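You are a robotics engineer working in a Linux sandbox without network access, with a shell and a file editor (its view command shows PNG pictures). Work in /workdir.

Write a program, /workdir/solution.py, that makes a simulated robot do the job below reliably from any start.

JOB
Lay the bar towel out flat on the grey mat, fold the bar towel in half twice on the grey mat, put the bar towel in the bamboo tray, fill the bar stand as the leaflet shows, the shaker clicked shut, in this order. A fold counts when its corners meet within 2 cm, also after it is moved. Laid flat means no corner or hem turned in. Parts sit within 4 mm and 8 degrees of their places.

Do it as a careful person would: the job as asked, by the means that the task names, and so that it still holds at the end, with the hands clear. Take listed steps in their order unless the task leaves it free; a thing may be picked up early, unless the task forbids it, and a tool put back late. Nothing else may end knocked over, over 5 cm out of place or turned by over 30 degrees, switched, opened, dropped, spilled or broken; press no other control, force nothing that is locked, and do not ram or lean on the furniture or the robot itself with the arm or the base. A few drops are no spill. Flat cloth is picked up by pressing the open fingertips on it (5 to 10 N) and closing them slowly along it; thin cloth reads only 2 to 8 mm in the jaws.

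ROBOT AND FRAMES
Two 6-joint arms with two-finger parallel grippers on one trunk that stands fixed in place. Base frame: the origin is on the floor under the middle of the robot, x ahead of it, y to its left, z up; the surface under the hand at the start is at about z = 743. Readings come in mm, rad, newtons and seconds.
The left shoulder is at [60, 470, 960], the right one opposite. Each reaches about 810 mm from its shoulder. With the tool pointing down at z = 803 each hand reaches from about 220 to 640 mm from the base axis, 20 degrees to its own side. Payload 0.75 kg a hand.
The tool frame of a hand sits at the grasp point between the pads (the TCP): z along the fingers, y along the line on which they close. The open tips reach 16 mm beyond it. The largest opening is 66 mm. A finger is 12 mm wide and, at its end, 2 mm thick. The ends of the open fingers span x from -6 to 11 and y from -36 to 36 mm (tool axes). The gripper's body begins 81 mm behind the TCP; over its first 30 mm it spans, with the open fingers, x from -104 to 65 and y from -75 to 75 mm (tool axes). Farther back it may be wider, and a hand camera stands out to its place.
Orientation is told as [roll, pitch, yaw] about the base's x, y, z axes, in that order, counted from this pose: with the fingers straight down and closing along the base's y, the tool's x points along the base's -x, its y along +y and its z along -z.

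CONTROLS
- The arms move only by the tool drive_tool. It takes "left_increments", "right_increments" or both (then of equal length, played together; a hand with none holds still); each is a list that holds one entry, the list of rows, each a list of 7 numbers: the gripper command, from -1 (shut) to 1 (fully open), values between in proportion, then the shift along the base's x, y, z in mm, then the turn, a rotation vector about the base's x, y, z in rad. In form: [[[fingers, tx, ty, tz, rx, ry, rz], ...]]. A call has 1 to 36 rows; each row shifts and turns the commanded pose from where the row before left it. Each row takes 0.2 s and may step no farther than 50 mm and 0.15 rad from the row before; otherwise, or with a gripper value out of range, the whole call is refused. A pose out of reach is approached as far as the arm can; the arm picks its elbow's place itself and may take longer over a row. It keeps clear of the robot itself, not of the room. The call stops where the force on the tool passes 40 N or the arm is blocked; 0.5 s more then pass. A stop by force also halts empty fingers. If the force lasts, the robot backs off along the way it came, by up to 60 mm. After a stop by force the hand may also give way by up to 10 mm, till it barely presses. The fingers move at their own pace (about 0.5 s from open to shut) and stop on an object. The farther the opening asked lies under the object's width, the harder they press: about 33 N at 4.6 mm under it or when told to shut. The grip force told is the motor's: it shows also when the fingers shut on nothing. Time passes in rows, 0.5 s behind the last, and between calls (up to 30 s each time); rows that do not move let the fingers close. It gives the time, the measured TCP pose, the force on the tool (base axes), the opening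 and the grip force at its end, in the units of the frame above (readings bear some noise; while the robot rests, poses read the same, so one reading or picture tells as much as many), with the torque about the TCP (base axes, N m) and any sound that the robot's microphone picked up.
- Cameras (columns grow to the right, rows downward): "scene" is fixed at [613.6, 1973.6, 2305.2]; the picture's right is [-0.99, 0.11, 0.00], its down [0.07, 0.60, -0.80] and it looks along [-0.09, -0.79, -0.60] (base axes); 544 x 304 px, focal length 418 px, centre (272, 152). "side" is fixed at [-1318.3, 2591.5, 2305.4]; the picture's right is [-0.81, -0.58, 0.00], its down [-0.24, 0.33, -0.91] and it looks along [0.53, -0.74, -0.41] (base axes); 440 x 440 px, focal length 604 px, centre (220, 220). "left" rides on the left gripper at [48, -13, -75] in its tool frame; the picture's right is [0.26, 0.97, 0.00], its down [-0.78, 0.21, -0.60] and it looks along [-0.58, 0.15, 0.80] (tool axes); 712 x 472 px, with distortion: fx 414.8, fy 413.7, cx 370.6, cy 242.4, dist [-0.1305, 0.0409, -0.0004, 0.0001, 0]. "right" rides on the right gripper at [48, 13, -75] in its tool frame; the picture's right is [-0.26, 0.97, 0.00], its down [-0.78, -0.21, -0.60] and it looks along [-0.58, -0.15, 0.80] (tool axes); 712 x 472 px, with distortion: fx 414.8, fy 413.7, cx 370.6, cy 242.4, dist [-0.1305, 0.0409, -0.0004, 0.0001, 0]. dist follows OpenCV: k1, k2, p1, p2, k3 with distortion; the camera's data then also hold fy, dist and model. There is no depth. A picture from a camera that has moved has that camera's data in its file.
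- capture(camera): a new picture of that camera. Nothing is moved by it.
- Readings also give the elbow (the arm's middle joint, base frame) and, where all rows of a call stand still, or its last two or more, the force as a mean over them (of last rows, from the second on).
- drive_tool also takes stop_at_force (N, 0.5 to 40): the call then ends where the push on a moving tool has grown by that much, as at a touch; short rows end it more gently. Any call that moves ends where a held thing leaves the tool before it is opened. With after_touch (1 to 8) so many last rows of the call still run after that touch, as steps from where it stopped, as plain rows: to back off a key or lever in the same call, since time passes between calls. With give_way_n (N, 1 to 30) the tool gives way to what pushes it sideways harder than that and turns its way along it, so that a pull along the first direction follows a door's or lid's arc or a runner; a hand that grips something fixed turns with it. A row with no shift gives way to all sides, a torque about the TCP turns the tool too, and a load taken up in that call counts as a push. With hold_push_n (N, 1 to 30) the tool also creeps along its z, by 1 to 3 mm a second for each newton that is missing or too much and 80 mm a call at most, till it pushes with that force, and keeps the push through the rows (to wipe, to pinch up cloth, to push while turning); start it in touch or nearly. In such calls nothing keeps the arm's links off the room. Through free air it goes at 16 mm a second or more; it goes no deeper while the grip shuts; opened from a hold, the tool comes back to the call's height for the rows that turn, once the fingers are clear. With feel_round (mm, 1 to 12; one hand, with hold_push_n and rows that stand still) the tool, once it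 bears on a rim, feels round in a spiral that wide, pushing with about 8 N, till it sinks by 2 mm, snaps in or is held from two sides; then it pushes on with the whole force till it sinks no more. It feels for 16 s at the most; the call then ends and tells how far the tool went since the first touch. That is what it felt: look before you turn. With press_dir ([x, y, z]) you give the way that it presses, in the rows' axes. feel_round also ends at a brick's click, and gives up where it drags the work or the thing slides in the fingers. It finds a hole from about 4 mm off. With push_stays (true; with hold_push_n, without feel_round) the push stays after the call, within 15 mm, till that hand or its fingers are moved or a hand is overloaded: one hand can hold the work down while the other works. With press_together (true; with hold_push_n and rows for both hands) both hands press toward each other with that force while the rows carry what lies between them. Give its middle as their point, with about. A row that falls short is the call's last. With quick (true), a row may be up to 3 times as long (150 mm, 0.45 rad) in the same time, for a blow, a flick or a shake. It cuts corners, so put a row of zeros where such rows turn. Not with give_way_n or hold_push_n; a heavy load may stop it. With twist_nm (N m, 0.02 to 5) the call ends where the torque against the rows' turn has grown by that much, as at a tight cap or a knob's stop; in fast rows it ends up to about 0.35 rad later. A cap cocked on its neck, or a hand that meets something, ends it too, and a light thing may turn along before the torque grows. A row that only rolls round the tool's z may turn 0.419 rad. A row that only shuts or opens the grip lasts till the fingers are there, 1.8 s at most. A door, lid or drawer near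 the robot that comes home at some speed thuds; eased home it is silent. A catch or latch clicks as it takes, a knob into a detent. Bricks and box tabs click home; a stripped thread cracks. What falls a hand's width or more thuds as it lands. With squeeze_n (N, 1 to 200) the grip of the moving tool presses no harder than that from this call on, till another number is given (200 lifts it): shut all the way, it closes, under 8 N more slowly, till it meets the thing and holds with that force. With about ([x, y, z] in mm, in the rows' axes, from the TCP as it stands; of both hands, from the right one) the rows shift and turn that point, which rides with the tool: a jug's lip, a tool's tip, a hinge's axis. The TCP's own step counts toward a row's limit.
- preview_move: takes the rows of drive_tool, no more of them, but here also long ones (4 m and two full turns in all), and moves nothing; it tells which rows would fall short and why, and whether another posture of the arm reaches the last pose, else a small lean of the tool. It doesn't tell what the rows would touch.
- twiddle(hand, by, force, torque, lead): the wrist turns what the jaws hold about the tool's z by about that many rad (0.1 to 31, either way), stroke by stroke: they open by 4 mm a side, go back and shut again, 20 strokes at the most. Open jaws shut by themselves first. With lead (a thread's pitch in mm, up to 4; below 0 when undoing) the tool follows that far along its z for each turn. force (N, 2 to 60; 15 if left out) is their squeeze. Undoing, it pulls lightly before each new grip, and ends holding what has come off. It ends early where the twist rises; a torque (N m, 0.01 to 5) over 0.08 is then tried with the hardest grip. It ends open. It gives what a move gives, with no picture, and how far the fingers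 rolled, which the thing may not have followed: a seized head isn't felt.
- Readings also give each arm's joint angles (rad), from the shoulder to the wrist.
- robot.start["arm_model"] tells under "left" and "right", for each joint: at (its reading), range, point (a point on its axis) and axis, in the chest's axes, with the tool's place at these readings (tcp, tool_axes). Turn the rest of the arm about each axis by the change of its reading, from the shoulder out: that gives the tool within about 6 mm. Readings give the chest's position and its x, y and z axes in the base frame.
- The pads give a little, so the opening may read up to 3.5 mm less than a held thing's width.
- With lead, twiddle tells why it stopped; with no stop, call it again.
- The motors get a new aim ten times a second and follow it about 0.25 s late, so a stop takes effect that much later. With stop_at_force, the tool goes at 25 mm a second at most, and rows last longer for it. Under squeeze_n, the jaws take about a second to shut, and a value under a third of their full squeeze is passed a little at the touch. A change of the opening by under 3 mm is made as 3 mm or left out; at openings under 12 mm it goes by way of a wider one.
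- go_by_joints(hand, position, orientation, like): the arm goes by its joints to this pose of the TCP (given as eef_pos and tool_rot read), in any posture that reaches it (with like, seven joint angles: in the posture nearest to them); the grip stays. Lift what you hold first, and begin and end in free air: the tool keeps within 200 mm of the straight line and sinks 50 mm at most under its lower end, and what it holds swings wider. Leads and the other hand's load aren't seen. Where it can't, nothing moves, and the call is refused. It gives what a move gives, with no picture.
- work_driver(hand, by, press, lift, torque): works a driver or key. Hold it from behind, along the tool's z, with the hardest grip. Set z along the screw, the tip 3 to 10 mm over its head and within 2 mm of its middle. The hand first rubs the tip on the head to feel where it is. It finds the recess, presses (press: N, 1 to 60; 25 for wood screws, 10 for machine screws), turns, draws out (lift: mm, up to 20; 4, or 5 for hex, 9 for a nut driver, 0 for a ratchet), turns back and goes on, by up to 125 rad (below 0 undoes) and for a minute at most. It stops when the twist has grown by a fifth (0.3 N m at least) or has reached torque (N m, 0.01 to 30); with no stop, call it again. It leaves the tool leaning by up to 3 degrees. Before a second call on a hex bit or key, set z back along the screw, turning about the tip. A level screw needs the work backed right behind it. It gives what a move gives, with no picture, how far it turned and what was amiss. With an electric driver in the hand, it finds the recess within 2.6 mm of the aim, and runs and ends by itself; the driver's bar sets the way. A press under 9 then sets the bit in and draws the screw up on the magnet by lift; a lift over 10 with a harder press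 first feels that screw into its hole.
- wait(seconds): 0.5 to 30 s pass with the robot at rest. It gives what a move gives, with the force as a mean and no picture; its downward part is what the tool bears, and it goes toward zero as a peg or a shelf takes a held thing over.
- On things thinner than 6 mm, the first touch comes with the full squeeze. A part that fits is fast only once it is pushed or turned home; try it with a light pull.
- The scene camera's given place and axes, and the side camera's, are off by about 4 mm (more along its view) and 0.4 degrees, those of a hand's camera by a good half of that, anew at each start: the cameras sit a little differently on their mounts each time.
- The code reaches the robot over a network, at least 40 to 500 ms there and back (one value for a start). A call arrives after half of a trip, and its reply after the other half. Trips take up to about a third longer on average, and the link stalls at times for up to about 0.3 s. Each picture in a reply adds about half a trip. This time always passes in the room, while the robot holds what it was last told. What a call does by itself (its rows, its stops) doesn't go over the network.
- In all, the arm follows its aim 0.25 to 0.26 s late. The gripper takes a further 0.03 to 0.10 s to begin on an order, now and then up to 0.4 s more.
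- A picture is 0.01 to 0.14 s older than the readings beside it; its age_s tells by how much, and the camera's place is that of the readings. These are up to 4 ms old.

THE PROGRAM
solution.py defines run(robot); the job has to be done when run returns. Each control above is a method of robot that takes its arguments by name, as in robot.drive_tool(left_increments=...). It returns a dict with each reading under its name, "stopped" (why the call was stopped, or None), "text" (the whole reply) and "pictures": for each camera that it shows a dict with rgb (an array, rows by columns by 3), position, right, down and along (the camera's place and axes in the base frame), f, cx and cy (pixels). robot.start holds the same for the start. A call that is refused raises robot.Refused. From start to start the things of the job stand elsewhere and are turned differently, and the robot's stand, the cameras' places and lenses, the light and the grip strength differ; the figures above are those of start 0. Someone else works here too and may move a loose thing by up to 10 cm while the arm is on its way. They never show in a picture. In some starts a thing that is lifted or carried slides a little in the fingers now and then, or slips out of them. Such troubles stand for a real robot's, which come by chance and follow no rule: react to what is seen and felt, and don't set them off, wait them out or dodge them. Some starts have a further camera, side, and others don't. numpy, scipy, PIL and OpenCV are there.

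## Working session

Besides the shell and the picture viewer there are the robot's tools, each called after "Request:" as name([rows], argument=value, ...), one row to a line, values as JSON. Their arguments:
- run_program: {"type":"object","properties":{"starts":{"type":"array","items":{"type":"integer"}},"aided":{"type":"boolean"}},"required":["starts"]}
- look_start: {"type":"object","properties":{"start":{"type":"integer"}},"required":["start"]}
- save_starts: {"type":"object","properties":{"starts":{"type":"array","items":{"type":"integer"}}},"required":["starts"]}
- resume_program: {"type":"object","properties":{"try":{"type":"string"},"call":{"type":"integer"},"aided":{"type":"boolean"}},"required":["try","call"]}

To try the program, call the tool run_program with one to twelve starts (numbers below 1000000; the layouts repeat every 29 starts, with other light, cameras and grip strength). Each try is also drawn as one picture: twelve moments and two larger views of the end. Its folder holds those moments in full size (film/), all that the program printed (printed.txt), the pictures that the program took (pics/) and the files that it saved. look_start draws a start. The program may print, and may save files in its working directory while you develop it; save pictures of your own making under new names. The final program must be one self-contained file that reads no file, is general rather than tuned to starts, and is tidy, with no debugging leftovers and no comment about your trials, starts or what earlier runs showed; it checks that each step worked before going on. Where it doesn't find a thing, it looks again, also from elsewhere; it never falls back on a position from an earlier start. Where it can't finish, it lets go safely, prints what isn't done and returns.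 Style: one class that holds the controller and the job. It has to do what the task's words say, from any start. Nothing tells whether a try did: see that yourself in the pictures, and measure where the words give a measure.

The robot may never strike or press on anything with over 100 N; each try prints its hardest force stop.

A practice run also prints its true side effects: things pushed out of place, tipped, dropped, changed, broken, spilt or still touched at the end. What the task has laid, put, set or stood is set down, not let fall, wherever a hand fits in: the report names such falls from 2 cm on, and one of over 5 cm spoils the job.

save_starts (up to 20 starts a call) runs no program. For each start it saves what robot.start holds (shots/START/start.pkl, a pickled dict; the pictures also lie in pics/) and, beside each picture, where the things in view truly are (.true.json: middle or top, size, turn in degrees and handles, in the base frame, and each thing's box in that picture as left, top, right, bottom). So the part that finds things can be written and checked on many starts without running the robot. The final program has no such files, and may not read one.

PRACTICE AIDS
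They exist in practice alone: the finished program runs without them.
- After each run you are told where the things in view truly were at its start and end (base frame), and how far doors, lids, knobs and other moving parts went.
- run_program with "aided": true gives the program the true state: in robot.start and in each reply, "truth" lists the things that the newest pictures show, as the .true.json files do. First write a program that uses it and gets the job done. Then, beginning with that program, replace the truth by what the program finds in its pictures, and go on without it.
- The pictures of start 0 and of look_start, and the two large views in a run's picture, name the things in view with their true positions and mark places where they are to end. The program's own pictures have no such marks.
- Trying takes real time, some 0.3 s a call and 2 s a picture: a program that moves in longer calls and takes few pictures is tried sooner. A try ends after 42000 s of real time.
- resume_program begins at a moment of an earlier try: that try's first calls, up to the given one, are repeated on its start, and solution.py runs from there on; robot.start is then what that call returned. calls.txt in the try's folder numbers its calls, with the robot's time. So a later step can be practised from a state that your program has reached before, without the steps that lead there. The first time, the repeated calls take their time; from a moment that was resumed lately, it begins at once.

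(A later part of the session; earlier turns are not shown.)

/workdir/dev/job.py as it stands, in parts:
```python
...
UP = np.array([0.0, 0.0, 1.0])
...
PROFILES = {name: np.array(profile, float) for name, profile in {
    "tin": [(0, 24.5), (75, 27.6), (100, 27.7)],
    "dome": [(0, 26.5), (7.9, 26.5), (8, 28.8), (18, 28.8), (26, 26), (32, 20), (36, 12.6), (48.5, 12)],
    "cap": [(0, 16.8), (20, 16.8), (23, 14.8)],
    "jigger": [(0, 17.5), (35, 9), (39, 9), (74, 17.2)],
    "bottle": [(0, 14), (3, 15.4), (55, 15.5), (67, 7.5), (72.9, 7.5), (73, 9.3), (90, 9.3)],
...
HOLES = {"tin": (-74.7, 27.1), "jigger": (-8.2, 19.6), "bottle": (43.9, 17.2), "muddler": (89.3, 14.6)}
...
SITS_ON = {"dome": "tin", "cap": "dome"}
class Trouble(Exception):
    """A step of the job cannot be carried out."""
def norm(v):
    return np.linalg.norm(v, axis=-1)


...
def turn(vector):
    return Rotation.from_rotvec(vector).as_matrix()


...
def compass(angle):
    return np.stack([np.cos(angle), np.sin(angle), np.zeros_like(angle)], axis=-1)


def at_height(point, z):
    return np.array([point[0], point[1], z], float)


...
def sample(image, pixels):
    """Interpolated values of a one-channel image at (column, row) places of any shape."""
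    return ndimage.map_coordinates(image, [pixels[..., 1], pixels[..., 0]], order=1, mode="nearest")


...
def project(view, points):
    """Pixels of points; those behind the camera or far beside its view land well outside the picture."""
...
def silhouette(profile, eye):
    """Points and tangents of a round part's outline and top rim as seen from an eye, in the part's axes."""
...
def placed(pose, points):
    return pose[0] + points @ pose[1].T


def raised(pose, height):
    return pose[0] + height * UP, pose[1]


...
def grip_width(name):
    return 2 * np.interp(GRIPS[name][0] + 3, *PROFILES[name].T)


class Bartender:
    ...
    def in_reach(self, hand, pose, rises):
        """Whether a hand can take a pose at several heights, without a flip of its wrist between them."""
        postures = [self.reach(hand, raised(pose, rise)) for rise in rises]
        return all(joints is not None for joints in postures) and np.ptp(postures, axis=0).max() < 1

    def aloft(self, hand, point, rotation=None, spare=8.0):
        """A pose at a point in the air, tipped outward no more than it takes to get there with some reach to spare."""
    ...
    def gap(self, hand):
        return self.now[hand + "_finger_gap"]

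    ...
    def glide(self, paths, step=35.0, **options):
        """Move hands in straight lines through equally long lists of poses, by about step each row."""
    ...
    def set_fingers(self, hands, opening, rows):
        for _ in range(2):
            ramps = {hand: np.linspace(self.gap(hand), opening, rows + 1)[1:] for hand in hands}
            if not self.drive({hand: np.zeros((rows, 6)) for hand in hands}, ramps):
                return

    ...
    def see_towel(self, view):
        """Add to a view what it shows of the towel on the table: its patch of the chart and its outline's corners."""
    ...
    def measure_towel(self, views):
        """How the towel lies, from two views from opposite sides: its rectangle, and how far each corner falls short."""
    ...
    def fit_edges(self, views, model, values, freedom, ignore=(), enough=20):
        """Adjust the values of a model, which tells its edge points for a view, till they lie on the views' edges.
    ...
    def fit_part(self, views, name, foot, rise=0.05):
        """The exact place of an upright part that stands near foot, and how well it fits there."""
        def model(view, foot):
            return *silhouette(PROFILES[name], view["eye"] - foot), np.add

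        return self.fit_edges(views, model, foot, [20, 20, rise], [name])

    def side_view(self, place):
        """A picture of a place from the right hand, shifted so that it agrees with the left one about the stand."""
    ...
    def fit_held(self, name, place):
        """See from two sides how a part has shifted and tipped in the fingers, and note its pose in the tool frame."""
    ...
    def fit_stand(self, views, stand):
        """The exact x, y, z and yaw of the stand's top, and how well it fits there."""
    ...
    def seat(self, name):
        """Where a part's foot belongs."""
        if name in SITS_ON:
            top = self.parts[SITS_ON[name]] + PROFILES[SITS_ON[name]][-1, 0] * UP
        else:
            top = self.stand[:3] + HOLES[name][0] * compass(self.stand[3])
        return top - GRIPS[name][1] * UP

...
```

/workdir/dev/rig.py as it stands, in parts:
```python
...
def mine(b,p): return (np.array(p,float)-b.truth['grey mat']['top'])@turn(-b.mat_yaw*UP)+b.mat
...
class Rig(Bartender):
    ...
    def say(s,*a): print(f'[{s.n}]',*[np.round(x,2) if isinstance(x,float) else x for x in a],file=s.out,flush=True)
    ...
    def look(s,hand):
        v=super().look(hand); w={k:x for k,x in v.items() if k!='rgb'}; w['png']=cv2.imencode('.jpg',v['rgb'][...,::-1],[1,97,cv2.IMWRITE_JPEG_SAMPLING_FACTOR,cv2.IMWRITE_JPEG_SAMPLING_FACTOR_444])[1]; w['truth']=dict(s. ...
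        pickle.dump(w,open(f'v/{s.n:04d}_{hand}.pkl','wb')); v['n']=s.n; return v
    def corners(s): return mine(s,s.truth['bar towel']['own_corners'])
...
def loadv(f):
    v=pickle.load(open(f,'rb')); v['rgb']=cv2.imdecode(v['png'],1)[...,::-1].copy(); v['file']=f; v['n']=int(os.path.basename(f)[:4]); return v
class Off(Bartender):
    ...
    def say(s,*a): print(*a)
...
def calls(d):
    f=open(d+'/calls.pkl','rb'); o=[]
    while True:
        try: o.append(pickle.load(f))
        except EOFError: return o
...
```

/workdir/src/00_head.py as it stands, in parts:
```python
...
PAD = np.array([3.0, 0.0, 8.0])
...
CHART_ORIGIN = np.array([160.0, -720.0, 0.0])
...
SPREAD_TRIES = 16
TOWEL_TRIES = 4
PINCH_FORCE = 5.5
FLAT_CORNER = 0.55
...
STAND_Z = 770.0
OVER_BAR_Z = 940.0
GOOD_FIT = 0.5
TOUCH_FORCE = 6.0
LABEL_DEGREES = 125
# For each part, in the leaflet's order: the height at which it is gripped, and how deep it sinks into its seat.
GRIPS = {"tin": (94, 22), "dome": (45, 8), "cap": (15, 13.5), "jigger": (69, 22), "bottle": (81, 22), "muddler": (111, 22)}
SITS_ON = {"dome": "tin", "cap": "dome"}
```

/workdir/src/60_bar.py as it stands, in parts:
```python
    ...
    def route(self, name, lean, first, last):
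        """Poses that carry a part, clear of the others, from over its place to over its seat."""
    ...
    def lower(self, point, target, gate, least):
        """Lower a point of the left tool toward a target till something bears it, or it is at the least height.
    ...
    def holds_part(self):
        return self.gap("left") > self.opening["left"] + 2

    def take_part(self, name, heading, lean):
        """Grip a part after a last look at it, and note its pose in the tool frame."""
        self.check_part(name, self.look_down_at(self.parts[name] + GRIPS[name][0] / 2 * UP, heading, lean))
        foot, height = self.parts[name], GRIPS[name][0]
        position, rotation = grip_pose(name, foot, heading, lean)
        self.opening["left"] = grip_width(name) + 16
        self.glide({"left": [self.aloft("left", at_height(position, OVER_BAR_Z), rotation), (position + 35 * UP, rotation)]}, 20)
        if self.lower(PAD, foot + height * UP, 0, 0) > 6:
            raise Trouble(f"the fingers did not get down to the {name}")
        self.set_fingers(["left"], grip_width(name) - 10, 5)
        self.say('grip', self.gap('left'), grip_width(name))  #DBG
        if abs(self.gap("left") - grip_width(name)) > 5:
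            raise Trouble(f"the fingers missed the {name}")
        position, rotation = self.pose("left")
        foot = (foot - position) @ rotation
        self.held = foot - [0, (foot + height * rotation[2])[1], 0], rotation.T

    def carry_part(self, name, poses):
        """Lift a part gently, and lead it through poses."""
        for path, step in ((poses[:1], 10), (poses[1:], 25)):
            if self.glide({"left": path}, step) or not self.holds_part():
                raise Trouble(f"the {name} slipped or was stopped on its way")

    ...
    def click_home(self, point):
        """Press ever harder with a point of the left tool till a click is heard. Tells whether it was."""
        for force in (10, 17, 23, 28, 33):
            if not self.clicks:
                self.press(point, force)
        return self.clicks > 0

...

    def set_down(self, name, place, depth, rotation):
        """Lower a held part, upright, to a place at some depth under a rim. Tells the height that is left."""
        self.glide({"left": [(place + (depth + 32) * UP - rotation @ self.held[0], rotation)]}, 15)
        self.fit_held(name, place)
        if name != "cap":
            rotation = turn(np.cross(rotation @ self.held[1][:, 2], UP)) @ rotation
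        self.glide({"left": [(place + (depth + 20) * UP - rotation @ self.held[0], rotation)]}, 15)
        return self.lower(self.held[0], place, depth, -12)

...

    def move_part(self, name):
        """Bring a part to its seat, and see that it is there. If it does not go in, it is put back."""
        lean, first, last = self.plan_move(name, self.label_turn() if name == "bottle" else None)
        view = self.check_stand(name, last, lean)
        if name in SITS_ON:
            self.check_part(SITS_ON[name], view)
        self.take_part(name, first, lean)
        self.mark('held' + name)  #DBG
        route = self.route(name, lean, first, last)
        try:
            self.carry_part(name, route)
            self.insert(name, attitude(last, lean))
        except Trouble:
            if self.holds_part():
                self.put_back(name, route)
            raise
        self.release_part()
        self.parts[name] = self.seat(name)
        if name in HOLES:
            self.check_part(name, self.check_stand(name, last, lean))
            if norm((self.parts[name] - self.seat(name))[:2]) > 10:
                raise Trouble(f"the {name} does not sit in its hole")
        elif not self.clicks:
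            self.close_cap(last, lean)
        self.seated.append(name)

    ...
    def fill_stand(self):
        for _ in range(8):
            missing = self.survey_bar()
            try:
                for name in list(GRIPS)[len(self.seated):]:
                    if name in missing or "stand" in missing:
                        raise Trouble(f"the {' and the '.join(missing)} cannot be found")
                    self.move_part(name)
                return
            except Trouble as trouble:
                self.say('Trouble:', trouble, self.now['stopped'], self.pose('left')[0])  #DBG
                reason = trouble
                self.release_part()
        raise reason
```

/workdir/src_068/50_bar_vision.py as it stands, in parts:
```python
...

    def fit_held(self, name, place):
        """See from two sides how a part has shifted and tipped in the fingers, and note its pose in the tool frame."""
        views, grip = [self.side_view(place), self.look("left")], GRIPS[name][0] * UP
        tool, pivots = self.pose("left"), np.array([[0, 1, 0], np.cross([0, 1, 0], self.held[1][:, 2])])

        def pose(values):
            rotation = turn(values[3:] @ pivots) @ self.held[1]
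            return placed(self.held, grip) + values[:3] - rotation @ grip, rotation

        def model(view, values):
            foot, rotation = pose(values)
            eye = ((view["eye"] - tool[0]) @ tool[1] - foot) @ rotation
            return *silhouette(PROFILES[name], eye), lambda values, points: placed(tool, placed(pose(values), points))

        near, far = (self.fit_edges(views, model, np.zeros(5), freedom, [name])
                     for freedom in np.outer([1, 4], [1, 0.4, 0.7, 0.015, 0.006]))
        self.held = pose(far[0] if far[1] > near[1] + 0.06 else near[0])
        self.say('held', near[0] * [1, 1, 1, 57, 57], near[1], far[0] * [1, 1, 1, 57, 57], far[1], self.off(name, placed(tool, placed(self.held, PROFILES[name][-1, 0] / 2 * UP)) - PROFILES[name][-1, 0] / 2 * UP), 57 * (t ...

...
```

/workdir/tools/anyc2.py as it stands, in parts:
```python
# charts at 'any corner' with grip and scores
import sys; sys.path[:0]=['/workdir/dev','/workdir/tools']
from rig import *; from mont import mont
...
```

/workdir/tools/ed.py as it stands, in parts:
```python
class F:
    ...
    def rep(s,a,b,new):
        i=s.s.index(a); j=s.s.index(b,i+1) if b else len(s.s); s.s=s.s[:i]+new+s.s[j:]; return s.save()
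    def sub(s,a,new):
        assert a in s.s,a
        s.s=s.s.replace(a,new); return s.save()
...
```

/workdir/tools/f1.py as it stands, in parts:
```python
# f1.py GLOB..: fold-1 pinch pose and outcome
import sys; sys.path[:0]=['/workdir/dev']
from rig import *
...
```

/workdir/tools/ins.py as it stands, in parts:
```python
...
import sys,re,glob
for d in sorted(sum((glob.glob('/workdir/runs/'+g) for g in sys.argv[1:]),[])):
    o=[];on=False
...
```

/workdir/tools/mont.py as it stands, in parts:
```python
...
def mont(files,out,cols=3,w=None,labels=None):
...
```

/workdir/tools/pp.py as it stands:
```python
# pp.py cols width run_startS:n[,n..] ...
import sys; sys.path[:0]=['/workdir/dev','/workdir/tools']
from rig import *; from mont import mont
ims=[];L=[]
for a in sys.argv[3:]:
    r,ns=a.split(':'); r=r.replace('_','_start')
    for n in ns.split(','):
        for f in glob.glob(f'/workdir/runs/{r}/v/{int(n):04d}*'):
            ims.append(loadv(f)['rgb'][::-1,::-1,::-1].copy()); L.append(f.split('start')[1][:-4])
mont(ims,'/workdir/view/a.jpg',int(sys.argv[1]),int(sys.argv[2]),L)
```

```bash
cd /workdir && cat > tools/rel.py <<'E'
# relative error (held part vs seat) by several ways of measuring
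import sys; sys.path[:0]=['/workdir/dev']
from rig import *
name=sys.argv[1]; below=SITS_ON.get(name); R=[]
for d in sorted(sum((glob.glob('/workdir/runs/'+g) for g in sys.argv[2:]),[])):
  for f in sorted(glob.glob(d+f'/state_*_held{name}.pkl')):
    b=Off(f); b.say=lambda*a:None; n0=b.n
    fs=sorted(x for x in glob.glob(d+'/v/*') if int(os.path.basename(x)[:4])>n0)[:2]
    if 'right' not in fs[0] or int(os.path.basename(fs[0])[:4])>n0+8: continue
    vs=[loadv(x) for x in fs]; C=calls(d); b.now=[c for c in C if c[0]<=vs[1]['n']][-1][3]; b.truth=vs[1]['truth']
    b.swing=lambda*a:None; b.look=lambda h:vs[h=='left']
    place=b.seat(name); side=b.side_view(place); b.fit_held(name,place)
    tool=b.pose('left'); H=PROFILES[name][-1,0]/2
    held=b.off(name,placed(tool,placed(b.held,H*UP))-H*UP)
    pose=placed(tool,b.held[0]),tool[1]@b.held[1]
    def model(view,v): return *silhouette(PROFILES[name],(view['eye']-pose[0])@pose[1]),lambda v,p:placed(pose,p)+v
    sh,q=b.fit_edges([side],model,np.zeros(3),[5,0.3,5],[name])
    b.parts[name]=pose[0]
    if below:
        a=b.off(below,b.parts[below])
        c,qc=b.fit_part([side,vs[1]],below,b.parts[below],3); c=b.off(below,c)
        l,ql=b.fit_part([vs[1]],below,b.parts[below]); l=b.off(below,l)
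        s,qs=b.fit_edges([side],lambda view,foot:(*silhouette(PROFILES[below],view['eye']-foot),np.add),b.parts[below],[5,.3,5],[below]); s=b.off(below,s)
        r=np.r_[a-held,c-held,l-held,s-sh-held]; Q=q,qc,ql,qs
    else:
        t=b.tr('stand'); hole=mine(b,np.array(t['centre'])+HOLES[name][0]*compass(b.stand[3]+b.mat_yaw)); a=place-at_height(hole,748)
        r=np.r_[a-held,a-sh-held]; Q=q,
    R.append(r); print(d[14:].replace('start',''),*r.reshape(-1,3),np.round(Q,2)*100)
R=np.array(R); print('mean',*R.mean(0).reshape(-1,3)); print('sd',*R.std(0).reshape(-1,3))
E
python3 tools/rel.py cap '090_*' '081_*' & python3 tools/rel.py dome '090_*' '081_*' | tail -2; wait
```

```text
081_58 [ 1.6  0.1 -1.8] [ 0.9  0.1 -0.9] [ 0.8  0.1 -1.7] [ 0.3  0.1 -1. ] [69. 80. 81. 81.]
081_59 [ 1.8 -0.8 -3.4] [ 0.3 -0.6 -2.5] [ 0.5 -0.6 -3.4] [ 0.1 -0.8 -2.5] [49. 85. 95. 76.]
081_61 [ 2.7 -0.3 -1.7] [ 1.4 -0.2 -1.6] [ 1.1 -0.2 -1.7] [-1.5 -0.3 -1.9] [38. 74. 86. 67.]
081_62 [ 1.   0.2 -2.6] [-0.4 -0.1 -1.8] [-0.1 -0.1 -2.6] [-0.8  0.2 -1.4] [50. 75. 79. 77.]
081_67 [-0.2  0.1 -2.5] [-0.5  0.5 -1.2] [-0.3  0.4 -2.5] [-0.9  0.2 -0.7] [63. 78. 80. 68.]
081_68 [ 2.2 -0.3 -2.8] [ 0.8  0.  -1. ] [ 0.7  0.1 -2.8] [ 0.4 -0.3 -1.9] [53. 77. 89. 73.]
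081_70 [ 0.8  0.2 -1.7] [ 0.1 -0.1 -0.6] [-0.5 -0.1 -1.7] [-0.6  0.2 -0.5] [64. 73. 77. 81.]
081_71 [ 1.9 -1.5 -2.5] [ 0.  -0.8 -0.5] [ 0.8 -0.8 -2.5] [-0.4 -1.5 -0.3] [64. 80. 91. 70.]
081_72 [ 1.5 -1.2 -2.8] [-1.  -0.6 -1.3] [ 0.1 -0.6 -2.8] [-0.1 -1.2 -0.8] [54. 75. 95. 70.]
081_73 [ 2.  -1.1 -1. ] [-0.8 -0.6 -0.1] [-0.8 -0.6 -1. ] [-0.9 -1.  -1.1] [60. 81. 89. 80.]
090_100 [ 3.7 -0.4 -3.6] [ 0.4  0.9 -0.6] [ 1.8  0.6 -3.6] [-0.3 -0.4  0.1] [69. 82. 84. 74.]
090_100 [ 3.2 -0.9 -4. ] [-0.4  0.4 -0.6] [ 2.  0. -4.] [-0.8 -0.9 -0.2] [63. 76. 91. 75.]
090_100 [ 3.  -0.3 -3.5] [-0.7  0.7 -0.3] [ 2.1  0.3 -3.5] [-0.3 -0.3 -0.2] [63. 74. 83. 68.]
090_101 [ 3.3 -0.3 -2.9] [ 0.9  0.  -1.5] [ 1.6  0.  -2.9] [ 1.3 -0.3 -0.9] [46. 72. 88. 65.]
090_102 [ 4.3 -0.7 -3.1] [ 1.  -1.3 -1.4] [ 1.6 -1.3 -3.1] [ 0.7 -0.6 -1.4] [65. 70. 81. 73.]
090_103 [ 3.5 -0.5 -1.5] [ 1.1 -0.1 -1.6] [ 0.8 -0.1 -1.5] [ 0.8 -0.5 -1.9] [58. 84. 95. 71.]
090_104 [ 0.3 -0.6 -2.5] [-0.4 -0.5 -1.4] [-0.2 -0.5 -2.5] [-0.8 -0.7 -1.2] [59. 78. 86. 69.]
090_87 [ 1.1 -0.1 -2. ] [-0.5  0.1 -1. ] [-0.5  0.  -2. ] [-0.6 -0.  -0.6] [57. 80. 85. 73.]
090_88 [ 1.7 -0.2 -3. ] [ 0.1 -0.5 -1.2] [ 0.9 -0.4 -3. ] [ 0.2 -0.2 -1.4] [46. 76. 79. 80.]
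090_90 [ 1.4 -0.8 -0.9] [ 1.  -0.6 -1.3] [ 0.5 -0.5 -0.9] [ 0.4 -0.8 -1.1] [36. 83. 84. 75.]
090_91 [ 0.3  0.4 -2.1] [-0.5  0.3 -3.3] [-0.5  0.3 -2.1] [-1.6  0.5 -3. ] [55. 76. 84. 75.]
090_96 [ 0.   0.5 -1.8] [ 0.3  0.6 -1.2] [-0.1  0.5 -1.8] [-0.4  0.5 -0.9] [59. 74. 88. 66.]
090_97 [ 0.7  0.2 -1.2] [-0.6  0.1  0.6] [-0.7  0.3 -1.2] [-1.3  0.2 -0.5] [57. 77. 94. 71.]
090_99 [ 1.6 -0.4 -1.9] [ 0.8 -0.6 -1.2] [ 0.3 -0.7 -1.9] [ 0.  -0.3 -1.2] [65. 74. 77. 78.]
mean [ 1.8 -0.4 -2.4] [ 0.1 -0.1 -1.1] [ 0.5 -0.2 -2.4] [-0.3 -0.4 -1.1]
sd [1.2 0.5 0.8] [0.7 0.5 0.8] [0.9 0.5 0.8] [0.7 0.5 0.7]
mean [ 0.1 -0.2 -1.7] [-0.2 -0.4 -0.9] [-0.3 -0.5 -1.7] [ 0.1 -0.2 -0.9]
sd [0.6 0.4 0.9] [0.7 0.5 0.5] [0.8 0.5 0.9] [0.7 0.4 0.4]
```

```bash
cd /workdir && (python3 tools/rel.py jigger '090_*' '081_*' > /tmp/j.txt;  python3 tools/rel.py tin '090_*' '081_*' | tail -2 >> /tmp/j.txt) & (python3 tools/rel.py muddler '090_*' '081_*' | tail -2; python3 tools/rel.py bottle '090_*' '081_*' | tail -2); wait; cat /tmp/j.txt; grep -v 'lower' runs/090_start87/out.txt | sed -n '/plan jigger/,/plan bottle/p' | cut -c1-140 | head -40
```

```text
mean [-0.2 -0.5 -1.9] [-0.2 -0.5 -1.4]
sd [1.6 0.8 0.8] [1.6 0.8 1.4]
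mean [-0.1 -0.3 -1.3] [ 0.2 -0.3 -0.9]
sd [0.8 0.7 0.6] [0.9 0.7 0.9]
081_58 [-1.7 -1.6 -4.1] [-1.1 -1.6 -0.4] [69.]
081_59 [ 0.8 -0.6 -1. ] [ 0.3 -0.6 -0.3] [68.]
081_61 [-1.2 -2.  -2.8] [-1.6 -1.9 -1.8] [65.]
081_62 [-0.2 -0.8 -0.7] [-0.6 -0.8  0.2] [67.]
081_67 [ 0.2 -1.3 -0.2] [ 0.3 -1.4  0.2] [75.]
081_68 [-0.5  0.1 -2.3] [ 1.2  0.1 -2.5] [61.]
081_70 [ 0.7  0.3 -1.6] [-0.1  0.3 -1.3] [67.]
081_71 [-0.4 -0.3 -1.1] [-1.2 -0.3 -0.8] [63.]
081_72 [ 0.4 -0.3 -1.7] [ 0.1 -0.2 -1.2] [52.]
081_73 [ 0.4 -0.3 -1.8] [ 0.4 -0.3 -1.8] [64.]
090_100 [ 0.   1.5 -1.4] [-0.4  1.5 -1.1] [66.]
090_101 [-0.7 -1.1 -3.4] [-1.3 -1.  -0.6] [52.]
090_102 [-0.7 -0.9 -2.2] [-0.4 -0.8 -1.9] [81.]
090_103 [ 0.9  0.6 -0.4] [ 1.6  0.6 -0.4] [72.]
090_104 [ 0.9  0.8 -2.1] [ 1.   0.8 -1.7] [66.]
090_87 [-0.5 -1.4 -4.1] [-0.  -1.4 -0.2] [71.]
090_87 [ 0.4 -0.9 -3.9] [ 1.8 -0.9 -0.5] [68.]
090_88 [ 0.  -0.5 -1.3] [-0.2 -0.5 -0.8] [70.]
090_90 [-0.3 -0.5 -1.4] [-0.9 -0.4 -0.5] [71.]
090_91 [-0.7  0.3 -1.1] [-1.   0.3 -0.5] [59.]
090_96 [-0.8 -0.9 -0.2] [-0.8 -0.9  0.1] [69.]
090_97 [-0.   0.6 -2.5] [-0.6  0.7 -2.4] [65.]
090_99 [ 0.7  0.5 -0.8] [ 0.7  0.5 -0.5] [65.]
mean [-0.1 -0.4 -1.8] [-0.1 -0.4 -0.9]
sd [0.7 0.8 1.2] [0.9 0.8 0.8]
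mean [ 0.1 -0.2 -1.6] [-0.  -0.2 -1.3]
sd [0.9 1.  0.8] [1.  1.  0.8]
[384] plan jigger 32.06 [  0. 330. 250.]
[386] stand [-0.  -0.4 -0.7  0.5] 768.32 1.0
[388] check jigger [1.  0.5 0. ] 0.91 [ 0.6 -0.2 -0. ] 0
[396] grip 31.9 33.46
[396] MARK heldjigger t 741.1
[401] side [ 1.2 -1.   0.4] 0.95
[402] held [-1.1 -0.2 -0.8 -0.2 -0.1] 0.68 [-0.4  0.  -3.1 -0.4 -0.3] 0.76 [0.1 0.2 2.4] [0.1 0.6] 1
[411] height 0 24.25 0
[414] side [-0.8 -5.8 -0.9] 0.98
[415] held [-0.   0.4 -1.4  0.7  0.4] 0.82 [ 0.3  0.3 -2.   0.6  0.4] 0.86 [ 0.1 -0.6  2. ] [ 1.1 -0. ] 1
[424] height 1 24.54 0
[427] side [-0.1 -1.8  0.3] 0.93
[428] held [-0.2 -0.5 -0.7 -1.5 -0.8] 0.82 [ 0.2 -0.4 -1.4 -1.7 -1.1] 0.85 [-0.  -1.   1.9] [2.1 1.1] 3
[434] height 2 23.68 0
[437] side [ 0.3 -4.2 -0.2] 0.97
[438] held [ 0.   0.5 -1.4 -0.3  0.4] 0.74 [ 0.5  0.5 -2.2 -0.5  0.4] 0.79 [ 0.1 -1.   0.7] [1.5 1.5] 2
[445] height 3 24.51 0
[448] side [ 0.2 -2.8  0.1] 0.95
[449] held [ 0.5 -0.1 -0.7  0.7 -0. ] 0.75 [ 0.8 -0.1 -1.1  0.7 -0.1] 0.75 [ 0.  -0.5  1.6] [1.4 0.6] 1
[455] height 4 25.27 0
[458] side [ 0.  -3.2 -0. ] 0.96
[459] held [ 0.   0.1 -0.3 -0.1 -0.1] 0.78 [ 0.   0.1 -0.4 -0.1 -0.1] 0.77 [ 0.4 -0.4  2. ] [0.9 1. ] 1
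[465] height 5 25.57 0
[470] side [-6.7  9.9 -0. ] 0.22
[471] held [-1.3 -0.1  1.3 -0.2  0.2] 0.77 [-1.8 -0.5  1.3  0.2  0.6] 0.78 [ 1.1 -1.2  1.3] [-1.   0.9] 2
[477] Trouble: the jigger did not go into its place None [359.6 263.6 810.3]
[489] bar {'stand': 86, 'jigger': 89, 'bottle': 77, 'muddler': 84}
[489] plan jigger 32.37 [  0. 330. 250.]
[491] stand [-0.2 -0.8 -0.5 -0.2] 767.98 0.98
[493] check jigger [1.6 0.7 0. ] 0.91 [ 1.  -0.8 -0. ] 0
[501] grip 31.9 33.46
[501] MARK heldjigger t 878.0
[506] side [-0.1 -0.5  0.3] 0.96
[507] held [-1.4  0.1 -1.2  0.1 -0.1] 0.68 [-0.5  0.3 -2.8 -0.3 -0.3] 0.74 [-0.6 -0.7  0.4] [-0.1 -0.1] 0
[521] height 0 -2.03 0
[526] stand [ 0.5 -0.4 -0.3 -0.3] 767.64 0.88
[526] check jigger [0.4 0.1 0. ] 0.93 [-0.2 -1.2 -2. ] 0
[534] label -0.87
[534] plan bottle 29.64 [  0.  309.2 280. ]
```

```bash
cd /workdir && sed -n '/^\[402\] held/,/^\[465\] height/p;/^\[507\] held/,/^\[521\] height/p' runs/090_start87/out.txt | grep -B3 'height' | cut -c1-90; python3 tools/pp.py 2 700 090_87:401,402,506,507; grep -h -B2 'height . [12][0-9]\.' runs/090_start{96,102}/out.txt runs/081_start59/out.txt | cut -c1-80
```

```text
[409]    lower [ 1.5  2.  24.2] 0 [2.8 1.7 5.9]
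[410]    lower [ 1.1  1.9 24. ] 0 [-2.5  2.3  4.4]
[411]    lower [ 1.   0.2 24.2] 0 [0.5 2.7 7.5]
[411] height 0 24.25 0
--
[422]    lower [ 1.5  0.6 24.7] 0 [-3.1  1.1  3.6]
[423]    lower [ 1.4  0.7 24.7] 0 [-1.4  1.7  5. ]
[424]    lower [ 2.   0.6 24.5] 0 [3.8 1.5 7.2]
[424] height 1 24.54 0
--
[432]    lower [-0.3  0.2 27.2] 0 [-0.3  0.1  1.2]
[433]    lower [ 0.6 -0.  25.6] 0 [-0.3 -0.5  3.1]
[434]    lower [ 1.5  0.1 23.7] 0 [1.3 0.7 6.9]
[434] height 2 23.68 0
--
[443]    lower [ 0.7  0.1 24.8] 0 [1.5 0.5 4.1]
[444]    lower [ 0.5 -0.8 24.6] 0 [-3.6 -0.4  5.9]
[445]    lower [ 0.7 -1.  24.5] 0 [-2.5 -0.7  7. ]
[445] height 3 24.51 0
--
[453]    lower [-0.6 -0.2 27.6] 0 [ 0.9 -0.1  1.4]
[454]    lower [-0.4  0.  25.5] 0 [-0.7  0.3  2.9]
[455]    lower [ 0.6 -0.2 25.3] 0 [-2.1  0.5  6.7]
[455] height 4 25.27 0
--
[463]    lower [ 0.6 -0.  27. ] 0 [1.2 0.1 0.6]
[464]    lower [ 0.9 -0.3 25.8] 0 [0.9 0.3 5. ]
[465]    lower [ 1.4  0.1 25.6] 0 [2.3 0.9 8.6]
[465] height 5 25.57 0
--
[519]    lower [ 1.2 -0.4  2.1] 0 [-2.7 -0.7  4.4]
[520]    lower [ 2.5 -0.8  1.6] 0 [ 2.3 -0.5  5.7]
[521]    lower [ 1.5  0.1 -2. ] 0 [ 0.5 -0.6  6.6]
[521] height 0 -2.03 0
[387]    lower [-0.3 -1.2 22.5] 0 [ 5.2 -1.8  5. ]
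[388]    lower [ 0.6 -1.8 22.2] 0 [ 8.6 -2.   7.8]
[388] height 0 22.23 0
--
[663]    lower [ 0.1  0.2 16.7] 0 [1.8 0.7 2.7]
[664]    lower [ 1.8 -0.  16.5] 0 [ 0.6 -0.5  8.3]
[664] height 0 16.55 0
--
[673]    lower [ 0.9  0.2 16.9] 0 [ 1.6 -0.6  3.6]
[674]    lower [ 1.   0.2 16.8] 0 [-1.1 -0.7  6.2]
[674] height 1 16.8 0
--
[683]    lower [ 0.6 -0.1 16.6] 0 [ 0.4 -1.4  2.2]
[684]    lower [ 2.2 -0.9 16.3] 0 [ 1.   0.4 10.3]
[684] height 2 16.25 0
--
[445]    lower [ 4.1 -0.8 24.7] 0 [ 3.2 -0.6  1.2]
[446]    lower [ 2.8 -0.3 24. ] 0 [1.9 0.  8.1]
[446] height 0 23.98 0
```

View /workdir/view/a.jpg

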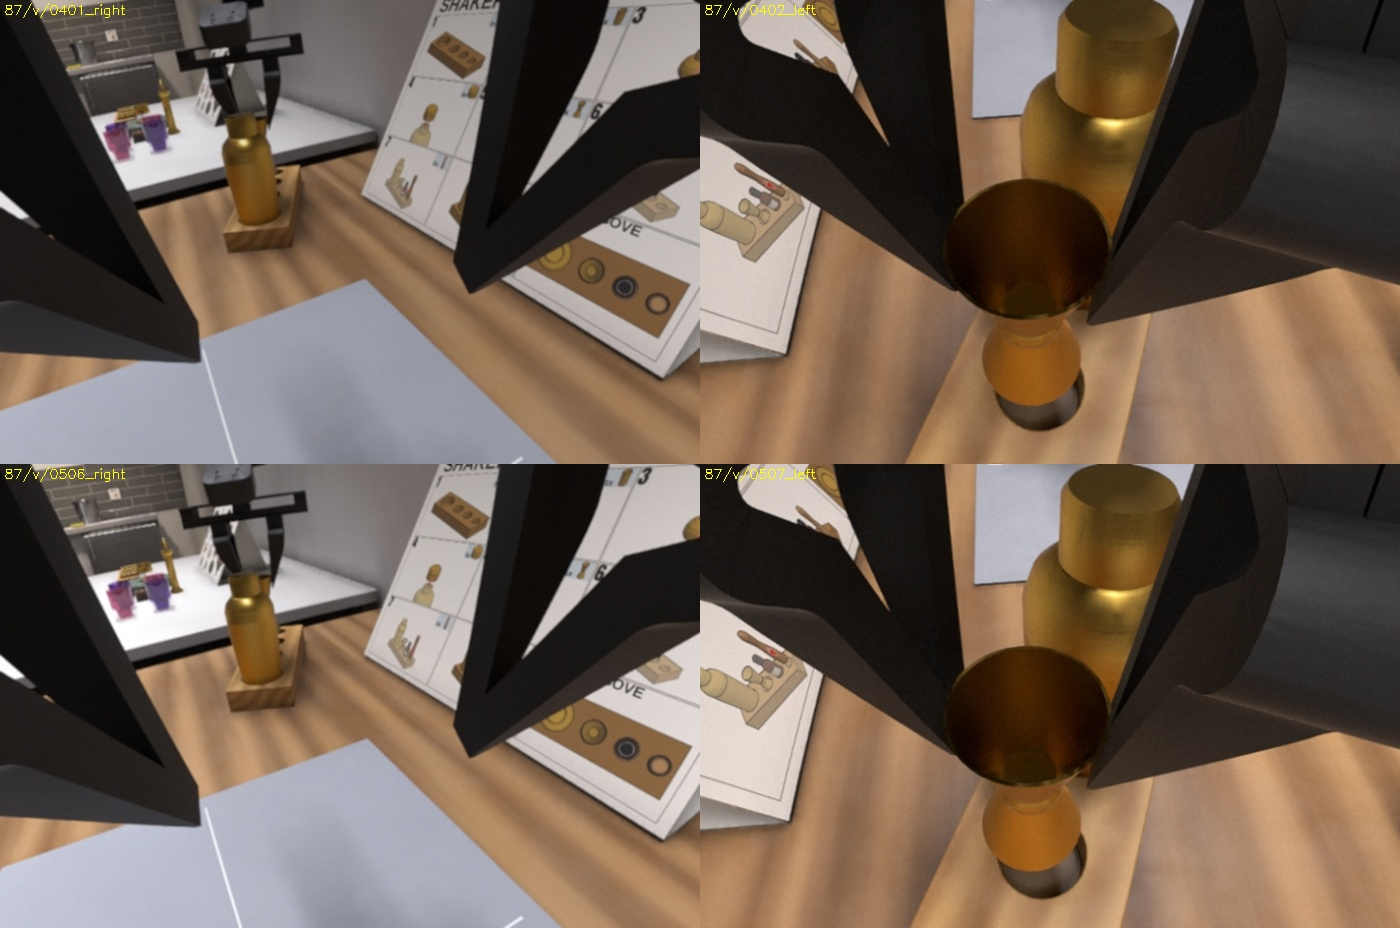

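```bash
cd /workdir && python3 - <<'E'
s=open('tools/rel.py').read()
s=s.replace("r=np.r_[a-held,a-sh-held]; Q=q,","st,qs=b.fit_stand([vs[1]],b.stand); s2,q2=b.fit_stand([side,vs[1]],b.stand); b.stand=st; p1=b.seat(name); b.stand=s2; r=np.r_[a-held,a+p1-place-held,a+b.seat(name)-place-held]; Q=qs,q2")
open('tools/rel.py','w').write(s)
E
(python3 tools/rel.py jigger '090_*' '081_*' | grep -E '_87|mean|sd' > /tmp/j.txt;  python3 tools/rel.py tin '090_*' '081_*' | tail -2 >> /tmp/j.txt) & (python3 tools/rel.py muddler '090_*' '081_*' ; python3 tools/rel.py bottle '090_*' '081_*' | tail -2); wait; cat /tmp/j.txt
```

```text
081_58 [-0.1  0.8 -2. ] [-0.1  0.  -2. ] [-0.4 -0.1 -1.5] [11. 96.]
081_59 [ 0.2 -1.2 -3. ] [ 0.2 -1.2 -3. ] [ 0.  -1.1 -2.5] [ 0. 87.]
081_61 [-1.2 -0.9 -0.8] [-1.2 -0.9 -0.8] [-1.  -1.1 -0.8] [ 0. 87.]
081_62 [ 2.3 -0.  -0.9] [ 2.4  0.2 -0.9] [ 2.4  0.2 -0.9] [32. 97.]
081_67 [ 0.8 -0.3 -1.6] [ 0.8 -0.3 -1.6] [ 1.1  0.4 -2. ] [ 0. 92.]
081_68 [-1.  -1.3 -2.3] [-1.1 -1.2 -2.2] [-1.1 -1.2 -2.1] [29. 94.]
081_70 [-1.  -0.4 -2.5] [-0.8 -0.3 -2.6] [-0.9 -0.2 -2.5] [10. 95.]
081_71 [ 0.  -0.  -1.1] [-0.   0.2 -1.6] [-0.   0.3 -1.4] [47. 94.]
081_72 [ 1.4 -1.3 -2.2] [ 1.4 -1.3 -2.2] [ 0.8 -2.3 -1.3] [ 0. 95.]
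081_73 [-2.9 -1.4 -2.8] [-2.1 -1.9 -2.7] [-2.3 -1.8 -2.6] [28. 95.]
090_100 [ 0.5  0.  -1.8] [ 1.   0.2 -1.9] [ 0.9  0.3 -1.8] [50. 90.]
090_101 [ 2.5  0.  -3. ] [ 2.5  0.  -3. ] [ 1.7 -1.5 -1.5] [ 0. 92.]
090_102 [-2.9 -1.5 -3.2] [-2.5 -1.9 -2.9] [-2.6 -1.8 -2.9] [30. 94.]
090_103 [-1.4 -0.6 -0.7] [-1.  -1.  -0.6] [-1.1 -0.9 -0.6] [30. 94.]
090_104 [-1.1 -0.6 -2. ] [-1.4 -0.4 -2.1] [-1.4 -0.4 -2. ] [31. 95.]
090_87 [-0.6 -0.  -2. ] [-0.9  0.1 -2. ] [-0.7  0.1 -2. ] [11. 93.]
090_88 [ 0.2 -0.7 -2.1] [-0.5 -0.6 -2.1] [-0.3 -0.6 -1.9] [12. 87.]
090_90 [-1.1 -1.5 -0.1] [-0.9 -1.3 -0.2] [-1.1 -1.2 -0.1] [ 8. 87.]
090_91 [ 3.1  0.5 -1.2] [ 3.   0.7 -1.2] [ 3.   0.7 -1.3] [30. 99.]
090_96 [ 0.1  1.4 -1. ] [ 0.1  1.4 -1. ] [ 0.6  2.5 -1.7] [ 0. 96.]
090_97 [-2.8 -1.8 -2.7] [-1.7 -1.6 -2.6] [-2.1 -1.5 -2.7] [30. 94.]
090_99 [-0.2 -0.  -1.8] [-0.4  0.  -1.8] [-0.4 -0.  -1.7] [10. 96.]
mean [-0.2 -0.5 -1.9] [-0.2 -0.5 -1.9] [-0.2 -0.5 -1.7]
sd [1.6 0.8 0.8] [1.4 0.8 0.8] [1.4 1.1 0.7]
mean [-0.1 -0.3 -1.3] [ 0.2 -0.4 -1.2] [ 0.1 -0.3 -1.2]
sd [0.8 0.7 0.6] [0.7 0.6 0.7] [0.7 0.6 0.5]
090_87 [-0.5 -1.4 -4.1] [-0.4 -1.7 -4. ] [-0.5 -1.7 -4. ] [34. 96.]
090_87 [ 0.4 -0.9 -3.9] [ 0.8 -1.4 -4. ] [ 0.7 -1.3 -3.6] [34. 96.]
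mean [-0.1 -0.4 -1.8] [-0.1 -0.4 -1.8] [-0.1 -0.5 -1.7]
sd [0.7 0.8 1.2] [0.5 0.7 1.1] [0.5 0.7 1.1]
mean [ 0.1 -0.2 -1.6] [ 0.5 -0.2 -1.6] [ 0.4 -0.2 -1.7]
sd [0.9 1.  0.8] [1.  0.8 0.9] [1.  1.  0.8]
```

```bash
cd /workdir && python3 - <<'E'
import re,glob,numpy as np
for name in ('dome','cap'):
  o=[]
  for d in sorted(glob.glob('runs/090_*')+glob.glob('runs/081_*')):
    L=open(d+'/out.txt').read().split('\n'); cur=None
    for i,l in enumerate(L):
        if ' plan ' in l: cur=l.split()[2]; lean=float(l.split('[')[2].split()[0])
        if ' grip ' in l and cur==name:
            z=float(L[i-1].split('[')[2].split(']')[0].split()[2]); h=next((x for x in L[i:i+5] if ' held [' in x),None)
            if h:
                g=re.findall(r'\[([^\]]*)\] ([\d.]+)?',h); a,b=[float(x[0].split()[2]) for x in g[1:3]]; dz=(b if float(g[2][1])>float(g[1][1])+.06 else a)-float(g[3][0].split()[2])
            o.append('%s l%d z%.1f g%d %s'%(d.split('start')[1],lean,z,float(l.split()[2]),'true%.1f'%(z+dz) if h else ''))
  print(name,' | '.join(o))
E
grep -n -A4 'def grip_pose\|def lowest_tip' src/05_funcs.py
```

```text
dome 58 l0 z0.4 g25 true-0.1 | 59 l0 z0.2 g25 true0.1 | 61 l0 z-0.0 g25 true-0.8 | 62 l0 z-0.0 g25 true0.2 | 67 l5 z-2.8 g34  | 67 l5 z0.1 g25 true-2.3 | 68 l0 z0.7 g25 true1.5 | 70 l0 z0.0 g25 true-1.0 | 71 l11 z-1.4 g25 true-2.8 | 72 l0 z0.1 g25 true0.3 | 73 l0 z0.6 g25 true0.1 | 100 l11 z-0.7 g34  | 100 l11 z-0.0 g25 true-4.2 | 101 l0 z0.5 g25 true1.8 | 102 l0 z0.2 g25 true4.0 | 103 l0 z-0.5 g34  | 103 l0 z-1.4 g35  | 103 l0 z-2.3 g35  | 103 l0 z0.5 g25 true-2.1 | 104 l0 z0.2 g25 true0.4 | 87 l0 z0.5 g25 true-2.2 | 88 l0 z-0.2 g25 true0.7 | 90 l0 z-0.3 g25 true-2.2 | 91 l0 z0.9 g25 true2.9 | 96 l5 z-1.9 g25 true-4.8 | 97 l0 z0.2 g25 true0.8 | 99 l0 z-1.7 g25 true-1.9
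cap 58 l0 z-0.7 g31 true-0.6 | 59 l0 z-0.5 g32 true-2.1 | 61 l0 z-1.2 g32 true-2.9 | 62 l0 z-1.8 g32 true-3.8 | 67 l5 z-1.2 g32 true-1.0 | 68 l5 z-2.1 g33 true-1.9 | 70 l5 z-0.3 g32 true-0.2 | 71 l11 z-1.7 g32 true-2.4 | 72 l11 z-3.6 g31 true-4.8 | 73 l17 z-2.5 g32 true-1.8 | 100 l11 z-0.4 g33 true1.6 | 100 l11 z0.5 g32 true-4.2 | 100 l11 z-2.3 g32 true-6.6 | 101 l11 z0.9 g32 true1.6 | 102 l17 z-1.5 g32 true-0.2 | 103 l5 z-1.2 g32 true-3.2 | 104 l0 z-0.9 g31 true-0.5 | 87 l0 z0.4 g32 true-0.5 | 88 l0 z-0.1 g32 true-0.3 | 90 l0 z0.6 g23  | 90 l11 z0.4 g32 true-1.1 | 91 l0 z-1.7 g32 true-2.7 | 96 l5 z-2.2 g32 true-4.0 | 97 l5 z0.9 g32 true3.1 | 99 l5 z-2.6 g32 true-1.5
230:def lowest_tip(lean):
231-    """The point in the tool frame with which leaning fingers touch a level surface."""
232-    return TIP + [np.clip(25 * lean, -5, 5), 0, 0]
233-
234-
--
256:def grip_pose(name, foot, heading, lean):
257-    rotation = attitude(heading, lean)
258-    return foot + GRIPS[name][0] * UP - rotation @ PAD, rotation
259-
260-
```

```bash
cd /workdir && python3 - <<'E'
import sys; sys.path.insert(0,'tools')
from ed import *
F('00_head.py').sub('"dome": (45, 8), "cap": (15, 13.5)','"dome": (46.5, 8), "cap": (16, 13.5)').sub('TOWEL_TRIES = 4\n','TOWEL_TRIES = 4\n').sub('OVER_BAR_Z = 940.0\n','OVER_BAR_Z = 940.0\nBAR_TRIES = 12\n')
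f=F('50_bar_vision.py')
f.sub('''        """See from two sides how a part has shifted and tipped in the fingers, and note its pose in the tool frame."""
        views, grip = [self.side_view(place), self.look("left")], GRIPS[name][0] * UP
        tool, pivots''','''        """See how a part has shifted and tipped in the fingers, and note its pose in the tool frame."""
        grip = GRIPS[name][0] * UP
        tool, pivots''').sub('def fit_held(self, name, place):','def fit_held(self, name, views):')
f=F('60_bar.py')
f.rep('        self.opening["left"] = grip_width(name) + 16\n','        if abs(self.gap("left") - grip_width','''        self.opening["left"] = grip_width(name) + 16
        self.glide({"left": [self.aloft("left", at_height(position, OVER_BAR_Z), rotation)]}, 20)
        for rise in (0, 3):
            self.glide({"left": [(position + 35 * UP, rotation)]}, 20)
            if self.lower(PAD, foot + (height + rise) * UP, 0, 0) > 6:
                raise Trouble(f"the fingers did not get down to the {name}")
            self.set_fingers(["left"], grip_width(name) - 10, 5)
            self.say('grip', self.gap('left'), grip_width(name))  #DBG
            if self.gap("left") < grip_width(name) + 5:
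                break
            self.set_fingers(["left"], grip_width(name) + 16, 2)
''')
f.rep('    def set_down(','    def move_part(','''    def hover(self, name, place, rotation):
        """Hold a part over a place and see from two sides how it sits in the fingers. Tells the views."""
        self.glide({"left": [(place + 32 * UP - rotation @ self.held[0], rotation)]}, 15)
        views = [self.side_view(place), self.look("left")]
        self.fit_held(name, views)
        return views

    def set_down(self, name, place, depth, rotation):
        """Lower a held part, upright, to a place at some depth under a rim. Tells the height that is left."""
        tilt = np.cross(rotation @ self.held[1][:, 2], UP)
        plain, upright = ((place - way @ self.held[0], way) for way in (rotation, turn(tilt) @ rotation))
        tilted = name != "cap" or norm(tilt) > 0.1
        pose = upright if tilted and self.in_reach("left", upright, (-5, depth + 20)) else plain
        self.glide({"left": [raised(pose, depth + 20)]}, 15)
        return self.lower(self.held[0], place, depth, -12)

    def insert(self, name, rotation):
        """Set a held part into its seat; where it meets the rim, lift it and try a little aside."""
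        depth, self.clicks = GRIPS[name][1], 0
        for aside in ((0, 0), (0, 0), (-2.5, 0), (2.5, 0), (0, 2.5), (0, -2.5)):
            views = self.hover(name, self.seat(name) + depth * UP, rotation)
            if name == "cap":
                foot, quality = self.fit_part(views, "dome", self.parts["dome"], 3)
                self.say('refit', foot - self.parts["dome"], quality, self.off("dome", foot))  #DBG
                if quality > GOOD_FIT:
                    self.parts["dome"] = foot
            height = self.set_down(name, self.seat(name) + at_height(rotation[:, :2] @ aside, 0), depth, rotation)
            self.say('height', 0, height, self.clicks)  #DBG
            if not self.holds_part():
                break
            if height < 6 and (name != "dome" or self.click_home(self.held[0])):
                return
        raise Trouble(f"the {name} did not go into its place")

    def put_back(self, name, route):
        nearest = np.argmin([norm((pose[0] - self.pose("left")[0])[:2]) for pose in route])
        if nearest:
            self.carry_part(name, route[nearest::-1])
        self.hover(name, self.parts[name], route[0][1])
        self.set_down(name, self.parts[name], 0, route[0][1])

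''')
f.sub('for _ in range(8):\n            missing','for _ in range(BAR_TRIES):\n            missing')
E
python3 tools/build.py
cat > tools/strip.py <<'E'
# labelled survey_strip views -> data/strips.pkl, picture
import sys; sys.path[:0]=['/workdir/dev','/workdir/tools']
from rig import *; from mont import mont
S=[]
for d in sorted(sum((glob.glob('/workdir/runs/'+g) for g in sys.argv[1:]),[])):
    b=Off(d); b.say=lambda*a:None; fs=sorted(glob.glob(d+'/v/*left*'))
    for l in open(d+'/out.txt'):
        m=re.match(r'\[(\d+)\] (held \d|left end)',l)
        if not m: continue
        v=b.see_towel(loadv([f for f in fs if int(os.path.basename(f)[:4])<=int(m[1])][-1])); b.truth=v['truth']; C=b.corners(); o=np.argsort(-C[:,1])[:2]; o=o[np.argsort(C[o,2])]
        v['towel'][:,:int(C[o,1].max()-(280 if 'held' in l else 150)-CHART_ORIGIN[1])]=False
        t=b.measure_towel([v,v]); t.pop('points'); t['views']=None
        S.append(dict(name=d[14:].replace('start','')+':'+m[1],first='held' in l,towel=t,C=C[o],o=o,view={k:(x.astype(np.float16) if k=='tint' else x) for k,x in v.items() if k not in('png','truth','seen')}))
pickle.dump(S,open('/workdir/data/strips.pkl','wb')); print(len(S))
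E
python3 tools/strip.py '081_*' '089_*' '090_*' '068_*' '067_*'
cat > tools/strip2.py <<'E'
import sys; sys.path[:0]=['/workdir/dev','/workdir/tools']
from rig import *; from mont import mont
S=pickle.load(open('/workdir/data/strips.pkl','rb')); ims=[];L=[]
S=[s for s in S if not s['first']]; S.sort(key=lambda s:-norm((s['C'][1]-s['C'][0])[:2]))
for s in S[:14]+S[-4:]:
    t=s['towel']; v=s['view']; c=t['middle']+t['axes'][:,:2]@t['size']/2
    P=c+np.dstack(np.mgrid[-150:15,-130:15])@t['axes'].T[:2]+4*UP
    im=np.dstack([sample(v['rgb'][...,k].astype(np.float32),project(v,P)) for k in(2,1,0)]).astype(np.uint8); im=cv2.resize(im,None,fx=2,fy=2)
    K=(s['C']-c)@t['axes']
    for k,col in zip(K,((0,0,255),(0,255,0))): cv2.circle(im,(int(2*(k[1]+130)),int(2*(k[0]+150))),3,col,-1)
    ims.append(im); L.append(s['name'][2:]+' %d %d'%tuple((K[1]-K[0])[:2]))
mont(ims,'/workdir/view/a.jpg',6,250,L); print(len(S),[int(norm((s['C'][1]-s['C'][0])[:2])) for s in S])
E
python3 tools/strip2.py
```

```text
103
51 [28, 26, 22, 18, 15, 12, 11, 10, 9, 8, 7, 7, 7, 7, 6, 6, 5, 5, 5, 4, 4, 4, 4, 4, 4, 3, 3, 3, 3, 3, 3, 3, 3, 3, 2, 2, 2, 2, 2, 2, 2, 1, 1, 1, 1, 1, 1, 1, 0, 0, 0]
```

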